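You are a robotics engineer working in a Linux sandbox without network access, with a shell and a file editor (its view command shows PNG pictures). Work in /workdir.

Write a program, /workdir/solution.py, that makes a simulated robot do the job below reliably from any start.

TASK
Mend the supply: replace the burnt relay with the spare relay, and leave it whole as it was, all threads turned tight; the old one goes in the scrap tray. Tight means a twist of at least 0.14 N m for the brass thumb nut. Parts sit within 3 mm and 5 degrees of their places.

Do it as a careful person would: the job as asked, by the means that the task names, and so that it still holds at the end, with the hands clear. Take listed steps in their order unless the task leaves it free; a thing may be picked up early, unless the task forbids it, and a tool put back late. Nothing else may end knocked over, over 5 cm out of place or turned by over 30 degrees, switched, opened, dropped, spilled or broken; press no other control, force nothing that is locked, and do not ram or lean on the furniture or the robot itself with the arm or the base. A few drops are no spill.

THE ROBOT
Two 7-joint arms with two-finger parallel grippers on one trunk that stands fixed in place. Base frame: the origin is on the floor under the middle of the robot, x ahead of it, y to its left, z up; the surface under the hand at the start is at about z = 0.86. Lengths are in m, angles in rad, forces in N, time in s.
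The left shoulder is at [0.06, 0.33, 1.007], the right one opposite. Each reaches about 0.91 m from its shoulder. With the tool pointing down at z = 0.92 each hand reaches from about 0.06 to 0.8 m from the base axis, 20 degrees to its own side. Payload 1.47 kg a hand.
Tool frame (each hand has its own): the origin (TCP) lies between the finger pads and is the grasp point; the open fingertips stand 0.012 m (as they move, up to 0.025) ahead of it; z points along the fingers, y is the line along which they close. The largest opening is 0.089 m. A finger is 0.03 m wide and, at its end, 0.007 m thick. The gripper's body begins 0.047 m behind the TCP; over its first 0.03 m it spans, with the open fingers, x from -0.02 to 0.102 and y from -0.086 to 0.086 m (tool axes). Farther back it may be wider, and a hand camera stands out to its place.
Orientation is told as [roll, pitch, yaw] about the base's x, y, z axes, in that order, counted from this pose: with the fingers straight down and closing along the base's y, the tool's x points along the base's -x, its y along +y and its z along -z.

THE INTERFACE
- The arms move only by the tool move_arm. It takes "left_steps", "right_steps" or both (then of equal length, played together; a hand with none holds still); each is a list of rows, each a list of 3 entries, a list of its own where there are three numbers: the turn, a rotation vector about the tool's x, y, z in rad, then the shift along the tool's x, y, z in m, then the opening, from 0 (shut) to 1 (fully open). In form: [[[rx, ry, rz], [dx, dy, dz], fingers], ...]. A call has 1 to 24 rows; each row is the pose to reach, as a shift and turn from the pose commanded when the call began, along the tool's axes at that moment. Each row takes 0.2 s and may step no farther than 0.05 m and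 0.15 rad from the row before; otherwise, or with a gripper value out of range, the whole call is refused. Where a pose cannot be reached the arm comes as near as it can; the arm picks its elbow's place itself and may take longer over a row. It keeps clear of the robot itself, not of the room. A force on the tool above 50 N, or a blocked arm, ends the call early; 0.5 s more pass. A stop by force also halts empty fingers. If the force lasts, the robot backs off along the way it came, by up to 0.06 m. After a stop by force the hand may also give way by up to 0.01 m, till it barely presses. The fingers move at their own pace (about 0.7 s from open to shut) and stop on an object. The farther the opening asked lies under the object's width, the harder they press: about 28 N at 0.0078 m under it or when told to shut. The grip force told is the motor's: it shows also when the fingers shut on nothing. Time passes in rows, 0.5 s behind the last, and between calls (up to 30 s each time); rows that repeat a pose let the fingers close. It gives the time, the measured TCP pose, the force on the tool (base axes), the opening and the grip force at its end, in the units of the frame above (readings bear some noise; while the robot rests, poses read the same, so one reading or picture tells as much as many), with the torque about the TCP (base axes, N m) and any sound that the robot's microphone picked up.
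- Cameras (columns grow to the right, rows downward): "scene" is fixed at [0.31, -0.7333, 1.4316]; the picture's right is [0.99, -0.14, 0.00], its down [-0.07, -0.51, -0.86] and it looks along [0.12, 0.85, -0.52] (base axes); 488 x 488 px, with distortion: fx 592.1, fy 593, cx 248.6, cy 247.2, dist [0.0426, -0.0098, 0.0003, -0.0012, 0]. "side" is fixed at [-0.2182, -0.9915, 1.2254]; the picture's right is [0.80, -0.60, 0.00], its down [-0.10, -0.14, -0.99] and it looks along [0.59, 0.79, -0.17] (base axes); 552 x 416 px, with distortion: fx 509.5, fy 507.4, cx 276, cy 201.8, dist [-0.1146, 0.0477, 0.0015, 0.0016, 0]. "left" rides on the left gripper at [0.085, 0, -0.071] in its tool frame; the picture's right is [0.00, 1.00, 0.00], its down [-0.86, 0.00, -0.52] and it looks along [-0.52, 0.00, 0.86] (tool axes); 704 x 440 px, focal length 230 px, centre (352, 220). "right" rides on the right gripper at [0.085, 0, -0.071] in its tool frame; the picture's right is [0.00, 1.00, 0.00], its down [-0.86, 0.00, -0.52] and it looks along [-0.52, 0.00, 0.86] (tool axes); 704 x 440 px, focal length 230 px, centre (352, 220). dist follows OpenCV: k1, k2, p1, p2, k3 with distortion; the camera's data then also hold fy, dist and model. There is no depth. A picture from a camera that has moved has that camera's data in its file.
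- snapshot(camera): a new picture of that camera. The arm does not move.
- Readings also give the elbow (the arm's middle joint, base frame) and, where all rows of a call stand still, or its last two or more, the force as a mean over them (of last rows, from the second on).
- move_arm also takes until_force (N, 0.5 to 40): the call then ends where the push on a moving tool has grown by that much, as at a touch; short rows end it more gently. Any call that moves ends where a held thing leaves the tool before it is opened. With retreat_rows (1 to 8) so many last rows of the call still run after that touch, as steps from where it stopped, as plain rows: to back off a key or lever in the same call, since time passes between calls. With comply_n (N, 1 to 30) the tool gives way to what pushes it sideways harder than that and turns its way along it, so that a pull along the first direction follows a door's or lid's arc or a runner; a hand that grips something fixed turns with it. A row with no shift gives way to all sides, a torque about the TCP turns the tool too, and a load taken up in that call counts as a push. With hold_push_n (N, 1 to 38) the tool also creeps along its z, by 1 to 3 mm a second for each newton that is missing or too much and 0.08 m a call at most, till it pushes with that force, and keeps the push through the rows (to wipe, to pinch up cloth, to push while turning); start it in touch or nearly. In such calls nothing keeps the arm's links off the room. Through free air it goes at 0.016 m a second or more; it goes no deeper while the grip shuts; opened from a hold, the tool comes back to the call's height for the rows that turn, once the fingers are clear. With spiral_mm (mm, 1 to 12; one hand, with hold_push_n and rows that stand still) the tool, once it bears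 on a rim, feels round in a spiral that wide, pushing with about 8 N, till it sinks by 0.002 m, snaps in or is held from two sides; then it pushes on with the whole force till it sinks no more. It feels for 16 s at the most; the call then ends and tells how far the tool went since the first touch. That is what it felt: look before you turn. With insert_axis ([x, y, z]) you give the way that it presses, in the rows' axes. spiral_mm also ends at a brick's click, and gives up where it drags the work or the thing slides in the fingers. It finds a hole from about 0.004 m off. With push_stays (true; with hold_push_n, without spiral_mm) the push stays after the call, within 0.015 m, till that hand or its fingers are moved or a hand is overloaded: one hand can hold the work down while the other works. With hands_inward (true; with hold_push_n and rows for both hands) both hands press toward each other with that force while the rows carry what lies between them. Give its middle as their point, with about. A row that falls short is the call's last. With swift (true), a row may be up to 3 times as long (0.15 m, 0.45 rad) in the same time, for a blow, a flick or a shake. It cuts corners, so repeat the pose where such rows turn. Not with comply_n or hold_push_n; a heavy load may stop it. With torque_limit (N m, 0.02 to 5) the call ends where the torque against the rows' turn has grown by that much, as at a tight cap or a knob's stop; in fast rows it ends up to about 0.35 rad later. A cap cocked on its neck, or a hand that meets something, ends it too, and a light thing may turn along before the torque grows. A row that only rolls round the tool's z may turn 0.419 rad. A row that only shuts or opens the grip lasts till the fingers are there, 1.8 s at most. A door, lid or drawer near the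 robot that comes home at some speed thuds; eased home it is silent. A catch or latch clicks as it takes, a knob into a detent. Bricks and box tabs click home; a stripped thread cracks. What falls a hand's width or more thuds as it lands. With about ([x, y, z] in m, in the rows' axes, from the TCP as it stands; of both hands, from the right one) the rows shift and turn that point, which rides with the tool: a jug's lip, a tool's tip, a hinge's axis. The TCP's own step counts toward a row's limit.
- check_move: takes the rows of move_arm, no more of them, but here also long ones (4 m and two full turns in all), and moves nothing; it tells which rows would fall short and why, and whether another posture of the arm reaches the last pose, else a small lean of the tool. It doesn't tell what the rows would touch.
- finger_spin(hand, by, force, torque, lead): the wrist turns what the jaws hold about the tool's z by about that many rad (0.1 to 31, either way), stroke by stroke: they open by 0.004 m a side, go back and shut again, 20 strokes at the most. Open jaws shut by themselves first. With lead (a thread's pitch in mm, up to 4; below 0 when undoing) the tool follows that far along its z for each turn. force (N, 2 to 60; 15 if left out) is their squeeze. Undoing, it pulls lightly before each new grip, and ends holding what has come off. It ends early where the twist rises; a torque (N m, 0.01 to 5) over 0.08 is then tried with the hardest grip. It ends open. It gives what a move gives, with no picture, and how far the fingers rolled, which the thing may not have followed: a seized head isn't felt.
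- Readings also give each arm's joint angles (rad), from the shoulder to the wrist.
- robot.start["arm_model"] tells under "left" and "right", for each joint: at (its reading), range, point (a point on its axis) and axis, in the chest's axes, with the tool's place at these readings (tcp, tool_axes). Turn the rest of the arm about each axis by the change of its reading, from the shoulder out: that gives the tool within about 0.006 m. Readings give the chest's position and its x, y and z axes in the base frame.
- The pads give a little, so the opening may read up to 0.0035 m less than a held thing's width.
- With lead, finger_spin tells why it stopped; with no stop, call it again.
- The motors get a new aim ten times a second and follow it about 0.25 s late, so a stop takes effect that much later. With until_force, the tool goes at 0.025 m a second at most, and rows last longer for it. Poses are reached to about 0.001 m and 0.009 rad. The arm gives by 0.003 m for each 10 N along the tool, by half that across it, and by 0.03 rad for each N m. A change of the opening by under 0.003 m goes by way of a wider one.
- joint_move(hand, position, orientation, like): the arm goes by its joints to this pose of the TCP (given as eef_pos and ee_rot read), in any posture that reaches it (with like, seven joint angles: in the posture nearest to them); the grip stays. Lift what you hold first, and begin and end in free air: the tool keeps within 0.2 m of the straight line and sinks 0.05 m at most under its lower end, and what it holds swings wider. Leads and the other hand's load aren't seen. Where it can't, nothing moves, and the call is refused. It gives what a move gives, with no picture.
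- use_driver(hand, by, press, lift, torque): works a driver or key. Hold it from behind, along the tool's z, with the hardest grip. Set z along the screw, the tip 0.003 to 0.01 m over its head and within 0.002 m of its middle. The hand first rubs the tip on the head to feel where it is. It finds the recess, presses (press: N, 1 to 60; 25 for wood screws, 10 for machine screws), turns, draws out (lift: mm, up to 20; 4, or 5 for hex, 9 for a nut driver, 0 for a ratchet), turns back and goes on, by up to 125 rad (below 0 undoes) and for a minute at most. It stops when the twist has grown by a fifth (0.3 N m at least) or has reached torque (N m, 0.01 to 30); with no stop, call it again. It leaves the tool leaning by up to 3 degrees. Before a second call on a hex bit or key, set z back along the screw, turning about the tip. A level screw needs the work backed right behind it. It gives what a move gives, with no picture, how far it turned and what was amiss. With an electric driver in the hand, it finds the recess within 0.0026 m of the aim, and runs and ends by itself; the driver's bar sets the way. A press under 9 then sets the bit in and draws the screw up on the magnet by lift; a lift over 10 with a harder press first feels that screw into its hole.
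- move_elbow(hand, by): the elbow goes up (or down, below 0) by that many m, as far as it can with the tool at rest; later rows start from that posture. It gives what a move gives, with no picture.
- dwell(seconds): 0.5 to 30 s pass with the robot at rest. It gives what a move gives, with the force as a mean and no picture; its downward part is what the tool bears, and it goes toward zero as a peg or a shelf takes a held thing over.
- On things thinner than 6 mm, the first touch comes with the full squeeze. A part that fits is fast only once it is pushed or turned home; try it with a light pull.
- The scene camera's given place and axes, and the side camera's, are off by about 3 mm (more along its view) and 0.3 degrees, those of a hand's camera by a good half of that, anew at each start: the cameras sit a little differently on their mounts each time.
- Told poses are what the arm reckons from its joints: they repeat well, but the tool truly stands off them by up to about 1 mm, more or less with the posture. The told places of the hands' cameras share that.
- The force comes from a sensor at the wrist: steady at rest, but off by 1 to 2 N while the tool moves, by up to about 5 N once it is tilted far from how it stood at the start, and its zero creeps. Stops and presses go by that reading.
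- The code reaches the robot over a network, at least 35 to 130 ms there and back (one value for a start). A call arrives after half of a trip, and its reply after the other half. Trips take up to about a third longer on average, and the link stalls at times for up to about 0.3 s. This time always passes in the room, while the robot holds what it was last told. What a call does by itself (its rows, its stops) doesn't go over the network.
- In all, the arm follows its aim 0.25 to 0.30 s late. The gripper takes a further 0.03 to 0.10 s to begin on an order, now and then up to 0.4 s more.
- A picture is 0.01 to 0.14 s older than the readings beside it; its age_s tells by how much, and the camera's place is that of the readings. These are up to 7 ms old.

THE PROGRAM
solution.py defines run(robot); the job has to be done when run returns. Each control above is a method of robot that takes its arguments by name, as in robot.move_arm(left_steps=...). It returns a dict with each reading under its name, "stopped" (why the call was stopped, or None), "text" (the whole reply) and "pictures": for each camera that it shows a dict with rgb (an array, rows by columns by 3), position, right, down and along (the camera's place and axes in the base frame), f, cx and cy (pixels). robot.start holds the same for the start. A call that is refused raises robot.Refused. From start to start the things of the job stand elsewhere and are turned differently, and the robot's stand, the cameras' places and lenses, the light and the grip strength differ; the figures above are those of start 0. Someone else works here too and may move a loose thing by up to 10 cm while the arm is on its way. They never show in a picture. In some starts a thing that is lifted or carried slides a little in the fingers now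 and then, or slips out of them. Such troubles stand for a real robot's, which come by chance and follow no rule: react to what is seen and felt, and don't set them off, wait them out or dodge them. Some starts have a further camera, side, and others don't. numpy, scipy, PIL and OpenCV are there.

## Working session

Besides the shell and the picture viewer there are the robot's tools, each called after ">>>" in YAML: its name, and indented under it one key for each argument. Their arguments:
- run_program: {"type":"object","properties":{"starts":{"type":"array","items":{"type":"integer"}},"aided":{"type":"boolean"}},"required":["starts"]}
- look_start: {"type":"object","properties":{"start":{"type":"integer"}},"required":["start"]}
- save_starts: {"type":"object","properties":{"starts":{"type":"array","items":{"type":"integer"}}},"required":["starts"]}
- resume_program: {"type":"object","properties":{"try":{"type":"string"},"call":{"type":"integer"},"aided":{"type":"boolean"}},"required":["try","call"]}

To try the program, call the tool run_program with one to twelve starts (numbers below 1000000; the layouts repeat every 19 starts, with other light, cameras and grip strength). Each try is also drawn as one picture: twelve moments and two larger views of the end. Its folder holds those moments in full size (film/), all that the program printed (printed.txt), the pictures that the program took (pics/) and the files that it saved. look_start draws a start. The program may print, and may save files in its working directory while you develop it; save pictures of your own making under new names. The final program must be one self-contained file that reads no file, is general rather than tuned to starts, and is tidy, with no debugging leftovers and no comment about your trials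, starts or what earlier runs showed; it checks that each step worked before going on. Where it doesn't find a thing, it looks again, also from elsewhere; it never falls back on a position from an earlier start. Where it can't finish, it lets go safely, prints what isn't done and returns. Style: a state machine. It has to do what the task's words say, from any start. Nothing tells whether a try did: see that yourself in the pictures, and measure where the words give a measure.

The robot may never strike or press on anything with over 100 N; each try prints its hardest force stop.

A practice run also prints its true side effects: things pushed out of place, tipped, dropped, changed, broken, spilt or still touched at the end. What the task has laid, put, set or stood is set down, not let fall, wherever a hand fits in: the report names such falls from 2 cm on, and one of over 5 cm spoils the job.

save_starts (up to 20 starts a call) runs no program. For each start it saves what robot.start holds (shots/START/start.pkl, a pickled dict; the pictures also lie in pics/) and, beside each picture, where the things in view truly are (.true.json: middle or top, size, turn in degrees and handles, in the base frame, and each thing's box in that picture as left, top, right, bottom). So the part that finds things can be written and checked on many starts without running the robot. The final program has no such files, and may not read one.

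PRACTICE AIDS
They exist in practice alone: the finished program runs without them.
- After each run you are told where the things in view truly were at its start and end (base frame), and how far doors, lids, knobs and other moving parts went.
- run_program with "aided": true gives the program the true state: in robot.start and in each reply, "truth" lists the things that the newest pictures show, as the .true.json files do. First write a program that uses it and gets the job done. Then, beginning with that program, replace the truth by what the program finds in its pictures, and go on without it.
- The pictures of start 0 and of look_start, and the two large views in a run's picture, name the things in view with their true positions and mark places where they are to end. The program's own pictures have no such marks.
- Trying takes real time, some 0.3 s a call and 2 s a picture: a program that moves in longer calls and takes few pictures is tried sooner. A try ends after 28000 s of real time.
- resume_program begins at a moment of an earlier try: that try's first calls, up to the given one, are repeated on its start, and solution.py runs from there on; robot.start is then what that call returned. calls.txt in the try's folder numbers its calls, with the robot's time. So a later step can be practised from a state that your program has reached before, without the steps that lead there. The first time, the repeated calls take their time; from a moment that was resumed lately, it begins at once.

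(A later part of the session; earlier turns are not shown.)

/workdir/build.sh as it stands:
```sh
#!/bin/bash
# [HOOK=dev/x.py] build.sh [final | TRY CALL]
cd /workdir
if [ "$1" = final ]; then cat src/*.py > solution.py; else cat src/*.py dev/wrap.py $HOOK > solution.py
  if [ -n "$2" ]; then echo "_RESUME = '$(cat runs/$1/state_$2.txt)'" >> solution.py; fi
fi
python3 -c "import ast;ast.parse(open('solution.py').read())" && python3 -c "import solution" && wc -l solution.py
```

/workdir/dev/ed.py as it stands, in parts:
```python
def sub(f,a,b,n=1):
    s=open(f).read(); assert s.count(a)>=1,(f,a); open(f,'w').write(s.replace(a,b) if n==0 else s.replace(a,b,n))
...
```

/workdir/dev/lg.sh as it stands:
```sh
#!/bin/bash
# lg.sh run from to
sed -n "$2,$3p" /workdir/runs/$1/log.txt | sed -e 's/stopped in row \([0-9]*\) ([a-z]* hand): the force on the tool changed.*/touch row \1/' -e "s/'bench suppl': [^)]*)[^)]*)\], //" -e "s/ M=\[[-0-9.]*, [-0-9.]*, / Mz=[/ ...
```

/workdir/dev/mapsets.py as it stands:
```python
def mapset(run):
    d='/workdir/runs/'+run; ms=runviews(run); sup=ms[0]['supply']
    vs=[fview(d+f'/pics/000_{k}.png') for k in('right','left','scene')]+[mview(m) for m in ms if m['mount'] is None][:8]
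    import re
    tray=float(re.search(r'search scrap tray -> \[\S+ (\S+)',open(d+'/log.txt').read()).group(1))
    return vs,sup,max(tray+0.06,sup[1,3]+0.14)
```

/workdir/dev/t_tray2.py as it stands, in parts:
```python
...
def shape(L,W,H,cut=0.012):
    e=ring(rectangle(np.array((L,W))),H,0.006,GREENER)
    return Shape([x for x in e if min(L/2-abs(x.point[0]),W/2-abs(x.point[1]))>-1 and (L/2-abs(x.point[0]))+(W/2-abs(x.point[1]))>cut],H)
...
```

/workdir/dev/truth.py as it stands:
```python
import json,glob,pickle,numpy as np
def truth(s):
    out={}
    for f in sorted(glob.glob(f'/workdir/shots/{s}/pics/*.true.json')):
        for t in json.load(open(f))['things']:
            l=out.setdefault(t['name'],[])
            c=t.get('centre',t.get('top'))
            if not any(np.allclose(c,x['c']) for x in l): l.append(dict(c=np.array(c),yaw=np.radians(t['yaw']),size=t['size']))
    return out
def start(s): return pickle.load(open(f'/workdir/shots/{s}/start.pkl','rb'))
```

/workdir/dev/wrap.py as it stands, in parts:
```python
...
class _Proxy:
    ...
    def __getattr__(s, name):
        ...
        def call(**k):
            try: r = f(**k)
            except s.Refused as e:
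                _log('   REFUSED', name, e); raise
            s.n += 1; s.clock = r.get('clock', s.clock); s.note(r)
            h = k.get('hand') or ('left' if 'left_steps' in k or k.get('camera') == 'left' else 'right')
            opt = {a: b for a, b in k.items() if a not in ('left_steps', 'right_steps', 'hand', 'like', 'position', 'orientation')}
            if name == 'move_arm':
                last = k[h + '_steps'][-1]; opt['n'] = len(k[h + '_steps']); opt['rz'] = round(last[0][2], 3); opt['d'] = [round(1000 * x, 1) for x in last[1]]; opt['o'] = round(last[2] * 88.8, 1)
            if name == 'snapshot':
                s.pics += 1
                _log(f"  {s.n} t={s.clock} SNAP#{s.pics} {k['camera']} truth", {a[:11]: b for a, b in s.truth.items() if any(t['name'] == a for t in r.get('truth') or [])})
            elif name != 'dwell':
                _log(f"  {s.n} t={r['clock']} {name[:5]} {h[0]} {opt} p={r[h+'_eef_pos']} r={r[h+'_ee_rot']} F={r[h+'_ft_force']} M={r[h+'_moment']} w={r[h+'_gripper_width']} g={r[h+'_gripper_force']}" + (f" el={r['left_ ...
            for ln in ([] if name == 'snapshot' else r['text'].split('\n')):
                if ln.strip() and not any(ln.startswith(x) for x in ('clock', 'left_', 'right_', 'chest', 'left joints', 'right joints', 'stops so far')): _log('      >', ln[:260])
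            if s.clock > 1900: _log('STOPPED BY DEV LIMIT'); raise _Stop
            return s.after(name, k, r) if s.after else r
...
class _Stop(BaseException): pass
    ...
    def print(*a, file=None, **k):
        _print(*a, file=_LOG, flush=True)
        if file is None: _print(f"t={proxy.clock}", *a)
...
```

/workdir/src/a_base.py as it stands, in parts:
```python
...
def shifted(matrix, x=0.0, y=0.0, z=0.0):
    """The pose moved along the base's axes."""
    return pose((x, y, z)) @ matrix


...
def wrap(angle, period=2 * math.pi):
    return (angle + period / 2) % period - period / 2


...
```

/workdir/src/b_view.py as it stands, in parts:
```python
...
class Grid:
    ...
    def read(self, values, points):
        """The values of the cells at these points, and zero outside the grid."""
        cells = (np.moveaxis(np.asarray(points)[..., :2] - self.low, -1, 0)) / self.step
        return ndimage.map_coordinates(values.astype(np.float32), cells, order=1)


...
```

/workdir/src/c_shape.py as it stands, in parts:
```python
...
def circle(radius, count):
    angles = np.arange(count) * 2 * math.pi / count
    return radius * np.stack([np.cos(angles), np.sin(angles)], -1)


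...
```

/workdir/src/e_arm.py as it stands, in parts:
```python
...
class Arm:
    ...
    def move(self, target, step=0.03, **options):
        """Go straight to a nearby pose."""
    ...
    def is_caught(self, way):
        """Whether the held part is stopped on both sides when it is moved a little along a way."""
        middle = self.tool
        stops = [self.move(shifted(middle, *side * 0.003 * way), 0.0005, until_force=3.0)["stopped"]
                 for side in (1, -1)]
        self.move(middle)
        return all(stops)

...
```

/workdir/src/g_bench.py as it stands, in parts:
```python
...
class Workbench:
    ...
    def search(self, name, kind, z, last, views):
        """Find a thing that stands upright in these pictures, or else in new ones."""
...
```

```bash
cd /workdir; cat > dev/t_caught.py <<'E'
import glob,re,sys
for f in sorted(glob.glob('runs/03[4-9]*/log.txt')+glob.glob('runs/04*/log.txt')):
    L=open(f).read().split('\n'); st=''; out=[]
    for i,l in enumerate(L):
        if l.startswith('==='):
            if out: print(f[5:-8],' '.join(out))
            out=[]; st=l
        if 'START_NUT' in st and "'until_force': 3.0" in l:
            d=eval(re.search(r"'d': (\[.*?\])",l.replace('np.float64','')).group(1)); z=float(re.search(r"p=\[.*?, .*?, (.*?)\]",l).group(1))
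            t=re.search(r"row (\d+)",L[i+1]) if '>' in L[i+1][:8] else None
            n=re.search(r"'n': (\d+)",l).group(1)
            if z>0.94: out.append(f"z={z}" if abs(d[2])>10 else f"{t.group(1) if t else '-'}/{n}")
        if 'START_NUT' in st and 'spiral' in l: out.append('SPIRAL '+re.search(r"p=\[.*?, .*?, (.*?)\]",l).group(1))
E
python3 dev/t_caught.py
```

```text
034_start38 z=0.9633 -/6 -/13 SPIRAL 0.9577
034_start38 z=0.9617 7/7 5/9
034_start39 z=0.9623 -/7 8/11 SPIRAL 0.9577
034_start39 z=0.9635 -/6 10/11 SPIRAL 0.958
034_start40 z=0.963 -/7 10/10 SPIRAL 0.9576
034_start40 z=0.9617 -/7 7/10 SPIRAL 0.9579
034_start41 z=0.9624 7/7 8/11
034_start41 z=0.9638 -/6 -/13 SPIRAL 0.9592
034_start43 z=0.9625 -/7 -/14 SPIRAL 0.958
034_start43 z=0.9607 4/6 6/7
034_start44 z=0.9623 6/6 6/9
034_start44 z=0.9645 -/6 -/13 SPIRAL 0.9594
034_start45 z=0.9631 7/7 10/10
034_start45 z=0.9579 -/6 7/7 SPIRAL 0.9569 6/6 3/6
034_start46 z=0.9605 4/7 4/6
034_start46 z=0.9587 5/6 5/7
034_start47 z=0.9622 5/7 9/9
034_start47 z=0.9635 7/7 7/13
034_start48 z=0.9586 -/6 -/8 SPIRAL 0.9587 7/7 7/8
034_start48 z=0.9583 7/7 4/6
034_start49 z=0.9583 4/6 4/6
034_start49 z=0.9614 -/7 10/10 SPIRAL 0.9577
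035_start37 z=0.958 4/7 4/6
035_start37 z=0.9616 -/6 10/10 SPIRAL 0.9576
035_start42 z=0.9638 -/7 -/11 SPIRAL 0.9577
035_start42 z=0.9591 5/7 5/6
035_start50 z=0.9628 -/7 13/15 SPIRAL 0.9592
035_start50 z=0.9598 2/6 5/7
035_start51 z=0.9597 4/7 6/6
035_start51 z=0.9639 -/6 -/13 SPIRAL 0.9583
035_start52 z=0.9615 -/7 11/11 SPIRAL 0.9577 7/7 3/7
035_start52 z=0.964 -/7 -/13 SPIRAL 0.9588
035_start53 z=0.958 4/6 3/6
035_start53 z=0.9576 6/6 6/7
035_start54 z=0.9595 5/6 6/6
035_start54 z=0.9599 6/6 6/7
035_start55 z=0.959 4/6 4/7
035_start55 z=0.9584 4/7 6/7
035_start56 z=0.9594 5/6 4/6
035_start56 z=0.9582 3/6 5/6
035_start61 z=0.959 6/6 4/6
035_start61 z=0.9584 5/7 5/6
036_start36 z=0.9624 4/6 2/6
036_start36 z=0.9584 3/7 6/7
036_start57 z=0.9624 -/7 10/11 SPIRAL 0.9591 4/6 4/7
036_start57 z=0.9591 5/7 5/7
036_start58 z=0.9621 -/6 10/11 SPIRAL 0.9577 3/7 4/7
036_start58 z=0.9591 7/7 6/6
036_start59 z=0.9581 5/7 4/7
036_start59 z=0.958 -/6 6/6 SPIRAL 0.957 -/6 6/6
036_start59 z=0.9632 -/7 9/9 SPIRAL 0.9596
036_start60 z=0.9641 -/6 -/11 SPIRAL 0.958
036_start60 z=0.9648 -/6 -/14 SPIRAL 0.9594
036_start62 z=0.9586 6/7 6/6
036_start62 z=0.9618 5/6 -/7 SPIRAL 0.9581
036_start63 z=0.9592 3/6 6/6
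036_start63 z=0.958 3/7 6/6
036_start64 z=0.9615 6/6 12/12
036_start64 z=0.9587 7/7 4/7
036_start65 z=0.9587 4/6 3/7
036_start65 z=0.9634 -/6 12/14 SPIRAL 0.9589
036_start66 z=0.9586 -/7 -/7
036_start66 z=0.9586 -/6 -/7
036_start67 z=0.9593 6/6 5/6
036_start68 z=0.9576 3/6 4/7
036_start68 z=0.9612 6/7 -/7 SPIRAL 0.958
```

```bash
cd /workdir; dev/lg.sh 036_start66 1 2000 230 | grep -A32 "=== START_NUT" | grep -v SNAP | tail -16
```

```text
      > head pan, tilt: [-0.134, 0.852]
  343 t=562.1 move_ r {n: 1, rz: -0.001, d: [-0.6, -0.3, 0.7], o: np.float64(36.0)} p=[0.3584, -0.2385, 0.8911] r=[-0.006, 0.0, -0.094] F=[-0.1, -0.1, -0.3] Mz=[-0.01] w=0.0356 g=0.0
      > head pan, tilt: [-0.134, 0.852]
  344 t=562.9 move_ r {n: 1, rz: -0.001, d: [-0.5, -0.2, 2.1], o: np.float64(36.0)} p=[0.3595, -0.2388, 0.8889] r=[0.003, 0.0, -0.094] F=[-0.2, -0.3, -0.3] Mz=[-0.01] w=0.0356 g=0.1
      > head pan, tilt: [-0.134, 0.852]
  345 t=563.8 move_ r {n: 1, rz: -0.001, d: [0.6, 0.0, 1.9], o: np.float64(36.0)} p=[0.3588, -0.2389, 0.8869] r=[0.003, 0.0, -0.094] F=[-0.2, -0.3, -0.2] Mz=[-0.01] w=0.0356 g=0.0
      > head pan, tilt: [-0.134, 0.852]
  346 t=564.8 move_ r {n: 1, rz: 0.0, d: [0.0, 0.0, 0.0], o: 0.0} p=[0.3588, -0.2387, 0.887] r=[0.003, 0.0, -0.094] F=[-0.1, 0.1, -0.3] Mz=[-0.02] w=0.0216 g=27.8
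      > head pan, tilt: [-0.134, 0.852]
  347 t=567.3 move_ r {until_force: 9.0, n: 9, rz: 0.0, d: [0.0, 0.1, -18.0], o: 0.0} p=[0.3594, -0.239, 0.9054] r=[0.003, 0.0, -0.094] F=[-0.2, -0.3, -0.5] Mz=[-0.01] w=0.0216 g=27.4
      > head pan, tilt: [-0.134, 0.852]
  348 t=568.5 move_ r {n: 3, rz: 0.0, d: [0.0, 0.2, -79.6], o: 0.0} p=[0.3591, -0.2389, 0.9846] r=[-0.002, 0.004, -0.094] F=[-0.5, -0.3, -1.2] Mz=[-0.02] w=0.0216 g=27.7
      > head pan, tilt: [-0.134, 0.852]
  349 t=570.1 joint r {} p=[0.4433, -0.2507, 0.9845] r=[-0.002, 0.0, -0.77] F=[0.3, -0.1, -0.7] Mz=[-0.02] w=0.0216 g=28.0
      > head pan, tilt: [-0.134, 0.852]
  350 t=571.7 joint r {} p=[0.5268, -0.2624, 0.9853] r=[0.0, 0.0, -1.415] F=[-0.1, 0.0, -0.8] Mz=[-0.01] w=0.0216 g=27.8
```

```bash
cd /workdir; cat dev/t_map.py; cat dev/ed.py; cat src/f_parts.py; for r in runs/03[4-6]*; do echo -n "$(basename $r) "; grep -h "search supply\|free_place nut" $r/log.txt | sed -E 's/ +(search|free_place) //; s/ -> / /; s/ 0.86.*//' | tr '\n' ' '; echo; done
```

```text
exec(open('/workdir/dev/common.py').read())
run=sys.argv[1]; d='/workdir/runs/'+run
ms=runviews(run); sup=ms[0]['supply']
vs=[fview(d+f'/pics/000_{k}.png') for k in('right','left','scene')]+[mview(m) for m in ms if m['mount'] is None][:8]
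ims=[]; M=BenchMap()
for v in vs:
    m=BenchMap(); m.add(v,sup,0.25); M.add(v,sup,0.25)
    rgb,valid=v.from_above(m.grid,BENCH); im=u8(np.maximum(rgb,0)**0.8*valid[...,None],150)
    im=cv2.resize(im,None,fx=1.2,fy=1.2); mk=cv2.resize((m.votes>0).astype(np.uint8),im.shape[1::-1],interpolation=0)
    cv2.drawContours(im,cv2.findContours(mk,cv2.RETR_LIST,cv2.CHAIN_APPROX_NONE)[0],-1,(0,255,0),1)
    ims.append(im[::-1,::-1])
ims.append(np.repeat(cv2.resize((np.clip(M.votes,0,5)*50).astype(np.uint8),im.shape[1::-1],interpolation=0)[::-1,::-1,None],3,2))
tile(ims,4)
def sub(f,a,b,n=1):
    s=open(f).read(); assert s.count(a)>=1,(f,a); open(f,'w').write(s.replace(a,b) if n==0 else s.replace(a,b,n))
def between(f,a,b,new):
    s=open(f).read(); i=s.index(a); j=s.index(b,i) if b else len(s); open(f,'w').write(s[:i]+new+s[j:])
A,B,C,D,E,F,G,H=['/workdir/src/'+n+'.py' for n in 'a_base b_view c_shape d_find e_arm f_parts g_bench h_job'.split()]

# ---------------------------------------------------------------------- parts

class Status(Enum):
    FITTED = auto()     # at its place in the supply
    HELD = auto()
    LOOSE = auto()      # lying at a known place
    LOST = auto()       # fallen or moved, and not yet found again
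    SCRAPPED = auto()


def open_box(size, wall, floor):
    length, width, height = size
    return ([block((length, width, floor))]
            + [block((wall, width, height), x=side * (length - wall) / 2) for side in (-1, 1)]
            + [block((length, wall, height), y=side * (width - wall) / 2) for side in (-1, 1)])


# What the hand has to keep clear of in and on the case.
CASE_BLOCKS = (
    open_box(CASE, WALL, 0.007)
    + [block((0.022, 0.018, CASE[2]), side * 0.088) for side in (-1, 1)]            # lugs
    + [block((0.005, 0.005, STUD_TOP), side * STUD_X) for side in (-1, 1)]
    + [block((0.04, 0.014, 0.04), side * 0.05, -side * 0.067) for side in (-1, 1)]  # terminals
    + [block((0.062, 0.060, 0.050), -0.047, 0.018),                                 # transformer
       block((0.042, 0.020, 0.042), -0.044, -0.037),                                # capacitors
       block((0.025, 0.032, SOCKET[2] + PINS), SOCKET[0])])

PAD_WIDTH = 0.030
FINGER_ROOM = 0.014     # how much wider than a part the fingers open
TIPPING_LEAN = 1.1      # of the hand that takes a part in order to turn it up


def hand_points(opening):
    """Points all over the low parts of the gripper and its camera, in the tool's frame."""
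    tip = fingertip_lead(opening)
    finger = [(x, opening / 2 + share * (0.007 + max(0.0, 0.25 * back - 0.002)), tip - back)
              for x in np.linspace(-0.5, 0.5, 5) * PAD_WIDTH for share in (0, 1)
              for back in np.arange(0, 0.07, 0.006)]
    body = [(x, y, -0.047) for x in (-0.02, 0.0, 0.02) for y in np.arange(0, 0.076, 0.0125)]
    body += [(x, y, -0.047) for x in np.arange(0.042, 0.103, 0.015) for y in (0.0, 0.015, 0.03)]
    wrist = [(0.045 * x, 0.045 * abs(y), z) for x, y in circle(1, 8) for z in (-0.1, -0.15, -0.2)]
    half = np.array(finger + body + wrist)
    return np.vstack([half, half * (1, -1, 1)])


# How the hand may stand to a part: its lean, and its shift across the pads.
STANCES = ([(lean, 0.0) for lean in (0.0, -0.2, 0.2, -0.35, 0.35, -0.5, 0.5)]
           + [(0.0, -0.009), (0.0, 0.009)])


class Part:
    """A thing to be handled.  seat is its place in the supply's frame, where it has one."""

    SIDES = 4           # from which it can be gripped
    GRIP = 0.0          # the height of the TCP in the part's frame when it is held squarely
    SEAT_PLAY = 0.002   # how high over its seat it may be, and still count as being there

    def __init__(self, name, kind, blocks, status, seat=None):
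        self.name, self.kind, self.blocks, self.status, self.seat = name, kind, blocks, status, seat
        self.finder = kind      # for when it may lie any way up
        self.size = np.ptp(np.vstack(blocks), axis=0)
        cells = Grid(-self.size[:2] / 2, self.size[:2] / 2 + 1e-6, self.size[0] / 10).points
        self.footprint = raised(cells.reshape(-1, 2), 0.0)
        self.pose = None
        self.just_found = False
        self.blocked = []       # the tool's poses that could not be reached at it

    @property
    def centre(self):
        return carry(self.pose, self.kind.shape.centre)

    @property
    def quarters(self):
        """By how many quarter turns it is tipped over."""
        return round(2 * math.acos(np.clip(self.pose[2, 2], -1, 1)) / math.pi)

    @property
    def bottom(self):
        return self.kind.shape.bottom(self.pose)

    def lying(self, where):
        """A copy at another pose, to plan with."""
        part = copy.copy(self)
        part.pose = where
        return part

    def width(self, grasp):
        """Between the pads; the last block is the one that is gripped."""
        return np.ptp(self.blocks[-1], axis=0)[np.argmax(np.abs(grasp[:3, 1]))]

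    def is_square(self, grasp):
        """Whether a grasp is good enough to fit the part with."""
        return grasp[2, 2] < -0.995 and math.dist(grasp[:3, 3], (0, 0, self.GRIP)) < 0.005

    def from_above(self, stances):
        """Grasps all round the part's top, which lean about the middle of the pads."""
        pads = pose((0, 0, 0.012))
        return [level(0, 0, self.GRIP, 2 * math.pi * k / self.SIDES) @ DOWN
                @ pads @ pose((shift, 0, 0), (0, lean, 0)) @ inverse(pads)
                for lean, shift in stances for k in range(self.SIDES)]

    def pinch(self, closing, lean, shift=0.0):
        """A grasp on the part as it lies, with the lower corner of the pads just off the ground."""
        along = closing * closing[2] - UP
        along /= np.linalg.norm(along)
        tool = np.eye(4)
        tool[:3, :3] = np.column_stack([np.cross(closing, along), closing, along])
        tool = tool @ pose(turn=(0, lean, 0))
        across = tool[:3, 0] * (1 if tool[2, 0] >= 0 else -1)
        corner = self.centre - across * PAD_WIDTH * max(0.0, 0.5 - abs(lean) / 1.6)
        corner[2] = max(self.centre[2] - 0.012, self.bottom + 0.002 + 0.02 * abs(closing[2]))
        tool[:3, 3] = corner + across * PAD_WIDTH / 2 - tool[:3, 2] * fingertip_lead(0.022)
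        return inverse(self.pose) @ tool @ pose((shift, 0, 0))

    def pinches(self):
        closings = [self.pose[:3, :2] @ way for way in circle(1, self.SIDES)]
        closings += [self.pose[:3, 2], -self.pose[:3, 2]]
        return [self.pinch(closing, *stance)
                for closing in closings if abs(closing[2]) < 0.6 for stance in STANCES]

    def tipping(self, azimuth):
        """The grasp for a quarter turn away from an arm at this azimuth, and the pose after it."""
        rightward = np.append(heading(azimuth - math.pi / 2), 0.0)
        closing = max((self.pose[:3, :2] @ way for way in circle(1, self.SIDES)), key=rightward.dot)
        turned = pose(self.centre, -closing * math.pi / 2) @ shifted(self.pose, *-self.centre)
        turned = shifted(turned, z=BENCH - self.lying(turned).bottom)
        return self.pinch(closing, TIPPING_LEAN), turned


class Cover(Part):
    SIDES, GRIP = 2, 0.030

    def __init__(self):
        super().__init__("cover", THE_COVER, [block(COVER), block(HANDLE, z=COVER[2])],
                         Status.FITTED, level(0, 0, CASE[2]))
        self.finder = THE_HANDLE

    @property
    def quarters(self):
        """None to speak of: however it leans, the hand that has its handle rights it."""
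        return 0

    def grasps(self):
        return self.from_above(STANCES[:5])


class Relay(Part):
    GRIP = 0.047

    def __init__(self, name, kind, status):
        super().__init__(name, kind, [block(RELAY)], status, level(*SOCKET))

    def grasps(self):
        standing = self.from_above(STANCES) if self.quarters == 0 else []
        return standing + (self.pinches() if self.pose[2, 2] < 0.98 else [])


class Nut(Part):
    SIDES, GRIP, SEAT_PLAY = 16, 0.0275, 0.008

    def __init__(self, side):
        super().__init__("nut", A_NUT, [block((2 * NUT_RADIUS, 2 * NUT_RADIUS, NUT_HEIGHT))],
                         Status.FITTED, level(side * STUD_X, 0, CASE[2] + COVER[2]))
        self.rise = 0.0         # how far up its stud it is
        self.tight = True

    def grasps(self):
        if self.pose[2, 2] < 0.98:
            return self.pinches()
        return self.from_above(STANCES[:1] + STANCES[-2:]) + self.pinches()
034_start38 supply [0.5024 -0.0790 0.9240 yaw 68.32 tilt 0.00] nut [0.3420 -0.0140 nut [0.3740 -0.2220 
034_start39 supply [0.5617 0.0455 0.9240 yaw 83.09 tilt 0.00] nut [0.4220 -0.1100 nut [0.4060 0.1620 
034_start40 supply [0.6524 -0.0440 0.9240 yaw 76.41 tilt 0.00] nut [0.5020 -0.0140 nut [0.5020 0.0660 
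034_start41 supply [0.5894 0.0365 0.9240 yaw 94.80 tilt 0.00] nut [0.4540 -0.0300 nut [0.4540 0.1620 
034_start42 supply [0.6195 -0.1064 0.9240 yaw 96.67 tilt 0.00] nut [0.5660 0.0980 nut [0.4540 -0.0940 supply [0.6167 -0.0996 supply [0.6186 -0.1042 supply [0.6165 -0.0994 supply [0.6186 -0.1041 supply [0.6164 -0.0995 
034_start43 supply [0.5453 -0.0044 0.9240 yaw 153.10 tilt 0.00] nut [0.4220 -0.1260 nut [0.5020 -0.1420 
034_start44 supply [0.5814 -0.1069 0.9240 yaw 64.30 tilt 0.00] nut [0.4540 -0.0140 nut [0.5500 -0.5260 
034_start45 supply [0.5724 -0.0196 0.9240 yaw 105.88 tilt 0.00] nut [0.4220 -0.0780 nut [0.4060 0.0180 
034_start46 supply [0.5035 -0.1676 0.9240 yaw 77.07 tilt 0.00] nut [0.3740 -0.0300 nut [0.3740 -0.3340 
034_start47 supply [0.5149 -0.1778 0.9240 yaw 99.46 tilt 0.00] nut [0.3580 -0.2860 nut [0.4860 -0.4300 
034_start48 supply [0.4522 0.0715 0.9240 yaw 158.05 tilt 0.00] nut [0.3100 -0.0460 nut [0.3420 -0.2860 
034_start49 supply [0.6033 -0.0850 0.9240 yaw 69.96 tilt 0.00] nut [0.5340 0.1140 nut [0.5180 -0.2540 
035_start36 supply [0.5546 -0.0644 0.9240 yaw 68.73 tilt 0.00] nut [0.4220 0.0500 nut [0.4220 0.0500 nut [0.4060 -0.0140 nut [0.4540 0.0980 nut [0.4060 0.1300 nut [0.3900 0.2100 
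035_start37 supply [0.4893 -0.0314 0.9240 yaw 100.46 tilt 0.00] nut [0.3260 -0.0140 nut [0.3420 -0.1260 
035_start42 supply [0.6195 -0.1064 0.9240 yaw 96.67 tilt 0.00] nut [0.5660 0.0980 nut [0.4540 -0.0940 
035_start50 supply [0.6591 0.0999 0.9240 yaw 75.00 tilt 0.00] nut [0.5020 0.1780 nut [0.4700 0.0500 
035_start51 supply [0.5919 -0.1724 0.9240 yaw 66.60 tilt 0.00] nut [0.4700 -0.0460 nut [0.4220 -0.1740 
035_start52 supply [0.5083 0.0306 0.9240 yaw 111.62 tilt 0.00] nut [0.3740 -0.0620 nut [0.3580 0.0180 
035_start53 supply [0.4683 -0.1482 0.9240 yaw 129.04 tilt 0.00] nut [0.3740 -0.2860 nut [0.3580 -0.3980 
035_start54 supply [0.5338 0.0310 0.9240 yaw 119.11 tilt 0.00] nut [0.4060 0.1780 nut [0.4220 -0.0780 
035_start55 supply [0.5460 -0.0657 0.9240 yaw 68.88 tilt 0.00] nut [0.4220 0.0660 nut [0.4060 -0.0300 
035_start56 supply [0.4896 -0.0309 0.9240 yaw 100.37 tilt 0.00] nut [0.3260 -0.0300 nut [0.3420 -0.1260 
035_start61 supply [0.6165 -0.1045 0.9240 yaw 96.31 tilt 0.00] nut [0.5500 0.1140 nut [0.4540 -0.0940 
035_start68 supply [0.5956 -0.0930 0.9240 yaw 69.34 tilt 0.00] nut [0.5340 0.1140 nut [0.5180 -0.2540 
036_start36 supply [0.5546 -0.0644 0.9240 yaw 68.73 tilt 0.00] nut [0.4220 0.0500 nut [0.4060 -0.0300 
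036_start57 supply [0.4987 -0.0824 0.9240 yaw 68.57 tilt 0.00] nut [0.3420 -0.0300 nut [0.3580 -0.2220 
036_start58 supply [0.5466 0.0399 0.9240 yaw 83.30 tilt 0.00] nut [0.4220 -0.1100 nut [0.4060 0.1620 
036_start59 supply [0.6445 -0.0493 0.9240 yaw 76.35 tilt 0.00] nut [0.5020 -0.0140 nut [0.5020 0.0660 nut [0.5180 0.0500 
036_start60 supply [0.5877 0.0256 0.9240 yaw 94.81 tilt 0.00] nut [0.4700 -0.1260 nut [0.4540 0.1620 
036_start62 supply [0.5445 -0.0044 0.9240 yaw 153.05 tilt 0.00] nut [0.4220 -0.1260 nut [0.5180 -0.1420 
036_start63 supply [0.5748 -0.1059 0.9240 yaw 64.35 tilt 0.00] nut [0.4700 0.0020 nut [0.4860 -0.2700 
036_start64 supply [0.5701 -0.0200 0.9240 yaw 105.82 tilt 0.00] nut [0.4060 -0.0140 nut [0.4220 -0.1100 
036_start65 supply [0.5041 -0.1706 0.9240 yaw 76.36 tilt 0.00] nut [0.3740 -0.0300 nut [0.3740 -0.3340 
036_start66 supply [0.5157 -0.1755 0.9240 yaw 99.70 tilt 0.00] nut [0.3740 -0.0140 nut [0.3580 -0.2380 
036_start67 supply [0.4547 0.0722 0.9240 yaw 157.80 tilt 0.00] nut [0.3100 -0.0460 nut [0.3100 0.1620 
036_start68 supply [0.5956 -0.0930 0.9240 yaw 69.34 tilt 0.00] nut [0.5340 0.1140 nut [0.5180 -0.2540 
```

```bash
cd /workdir; cat dev/common.py | head -60; python3 - <<'E'
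import cv2,numpy as np,glob,re
ims=[]
for r in sorted(glob.glob('runs/036_*')+glob.glob('runs/035_start5[0-6]'))[:18]:
    m=cv2.imread(r+'/map.png'); L=open(r+'/log.txt').read()
    H,W=m.shape[:2]
    m=cv2.resize(m,None,fx=1.2,fy=1.2)
    def P(x,y): return (int((W-1-(y+0.75)/0.004)*1.2),int((H-1-(x-0.15)/0.004)*1.2))
    for k,c in(('free_place nut',(0,0,255)),('free_place cover',(255,0,0)),('search supply',(0,255,0)),('search scrap tray',(255,0,255)),('search spare relay',(0,160,255))):
        for x,y in re.findall(k+r' -> \[(\S+) (\S+)',L): cv2.circle(m,P(float(x),float(y)),4,c,-1)
    cv2.putText(m,r[5:],(4,14),0,0.5,(0,255,255),1); ims.append(m[30:] if 0 else m)
rows=[np.hstack(ims[i:i+3]) for i in range(0,18,3)]
cv2.imwrite('v/a.png',np.vstack(rows))
E
```

```text
import glob,json,pickle,sys,os,time
for _f in sorted(glob.glob('/workdir/src/[a-d]_*.py')): exec(compile(open(_f).read(),_f,'exec'))
sys.path.insert(0,'/workdir/dev')
from truth import truth,start
CAM=np.eye(4); CAM[:3,:3]=np.array([[0,1,0],[-0.8561,0,-0.5168],[-0.5168,0,0.8561]]).T; CAM[:3,3]=(0.0851,0,-0.071)
def loadpic(f):
    d=json.load(open(f.replace('.png','.json')))
    p={k:(np.array(v) if isinstance(v,list) else v) for k,v in d.items()}
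    p['rgb']=cv2.imread(f)[...,::-1].copy(); return p
def mkview(p,opening=None,mount=None):
    if opening is None: return View(p)
    v=View(p); return View(p,mount,opening,v.camera@inverse(CAM))
def fview(f,opening=0.0888,mount=None):
    if not f.startswith('/'): f='/workdir/runs/'+f
    return mkview(loadpic(f),opening if ('left' in f or 'right' in f) else None,mount)
def sviews(s):
    st=start(s); return {k:mkview(p,0.0888 if k in HANDS else None) for k,p in st['pictures'].items()}
def u8(rgb,g=170): return np.clip(rgb*g,0,255).astype(np.uint8)
def tile(ims,cols,out='/workdir/v/a.png'):
    h=max(i.shape[0] for i in ims); w=max(i.shape[1] for i in ims); rows=(len(ims)+cols-1)//cols
    W=np.zeros((h*rows,w*cols,3),np.uint8)
    for k,i in enumerate(ims): W[h*(k//cols):h*(k//cols)+i.shape[0],w*(k%cols):w*(k%cols)+i.shape[1]]=i
    cv2.imwrite(out,W[...,::-1])
def draw(v,shape,where,scale=3,margin=25,g=0.7):
    pts,pix,nor,ton,w=shape.outline(v,where)
    allp=v.project(carry(where,shape.edges.point)); H,W=v.clear.shape
    l,t=np.clip(allp.min(0)-margin,0,[W-10,H-10]).astype(int); r,b=np.clip(allp.max(0)+margin,[l+10,t+10],[W,H]).astype(int)
    im=cv2.resize(u8(np.maximum(v.rgb[t:b,l:r],0)**g),None,fx=scale,fy=scale,interpolation=cv2.INTER_CUBIC)
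    _,found,_,_,trust,off=shape.match(v,where,2.5)
    for p,f,tr,o in zip(pix,found,trust,off):
        q=((p-(l,t)+0.5)*scale-0.5); cv2.circle(im,tuple(np.round(q*8).astype(int)),9,(0,255,0) if tr>0.5 and abs(o)<1 else (255,0,0),-1,cv2.LINE_AA,3)
    return im
def show(T): return f"{T[0,3]:.4f} {T[1,3]:.4f} {T[2,3]:.4f} yaw {np.degrees(yaw_of(T)):.2f} tilt {np.degrees(tilt_of(T)):.2f}"
def runviews(run):
    out=[]; d='/workdir/runs/'+run
    fs=sorted([f for f in glob.glob(d+'/pics/*.png') if '/000_' not in f],key=lambda f:int(os.path.basename(f).split('_')[0]))
    for ln in open(d+'/views.jsonl'):
        m=json.loads(ln)
        if m['pic']>len(fs): break
        f=fs[m['pic']-1]
        m['file']=f
        for k in ('tool','mount','grasp','supply'): m[k]=None if m.get(k) is None else np.array(m[k])
        out.append(m)
    return out
def mview(m): return View(loadpic(m['file']),m['mount'],m['width'],m['tool'])
```

View /workdir/v/a.png

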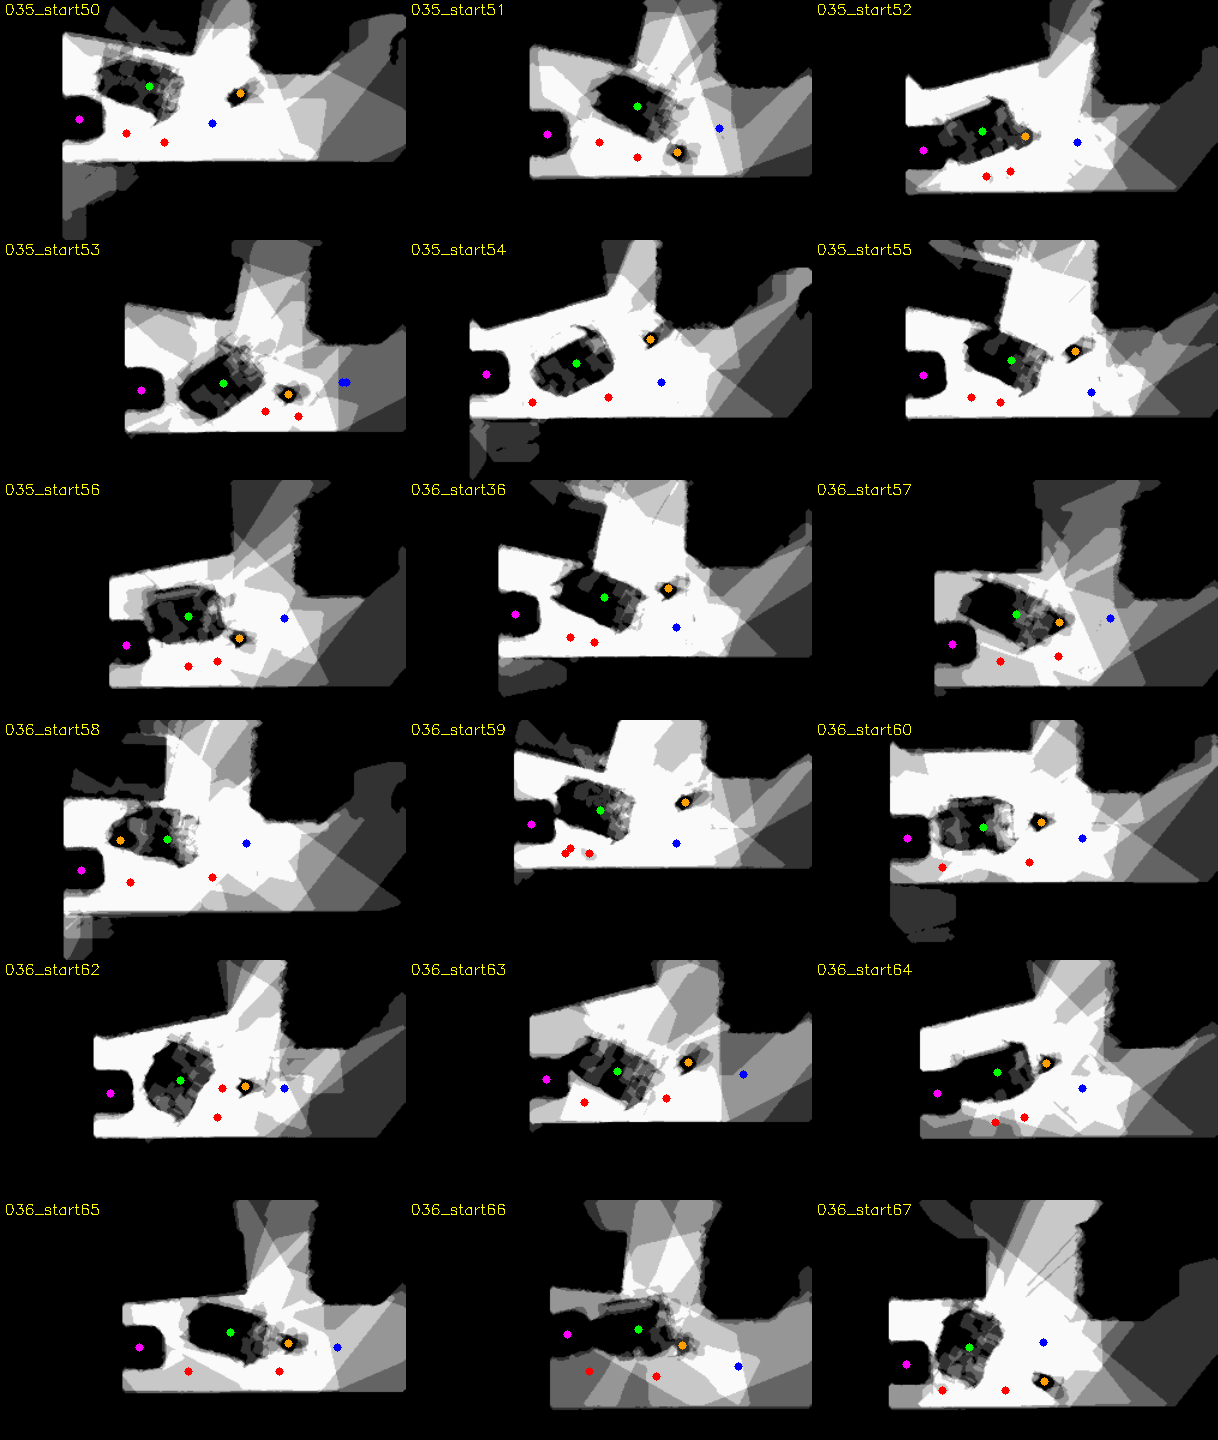

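```bash
cd /workdir; python3 - <<'E'
exec(open('dev/ed.py').read())
sub(E,'''        stops = [self.move(shifted(middle, *side * 0.003 * way), 0.0005, until_force=3.0)["stopped"]
                 for side in (1, -1)]
''','''        stops = [self.move(shifted(middle, *side * way), 0.0006, until_force=3.0)["stopped"]
                 for side in (0.0045, -0.0045)]
''')
sub('dev/wrap.py',"'chest', 'left joints'","'chest', 'head pan', 'left joints'")
E
./build.sh
```

```text
2195 solution.py
```

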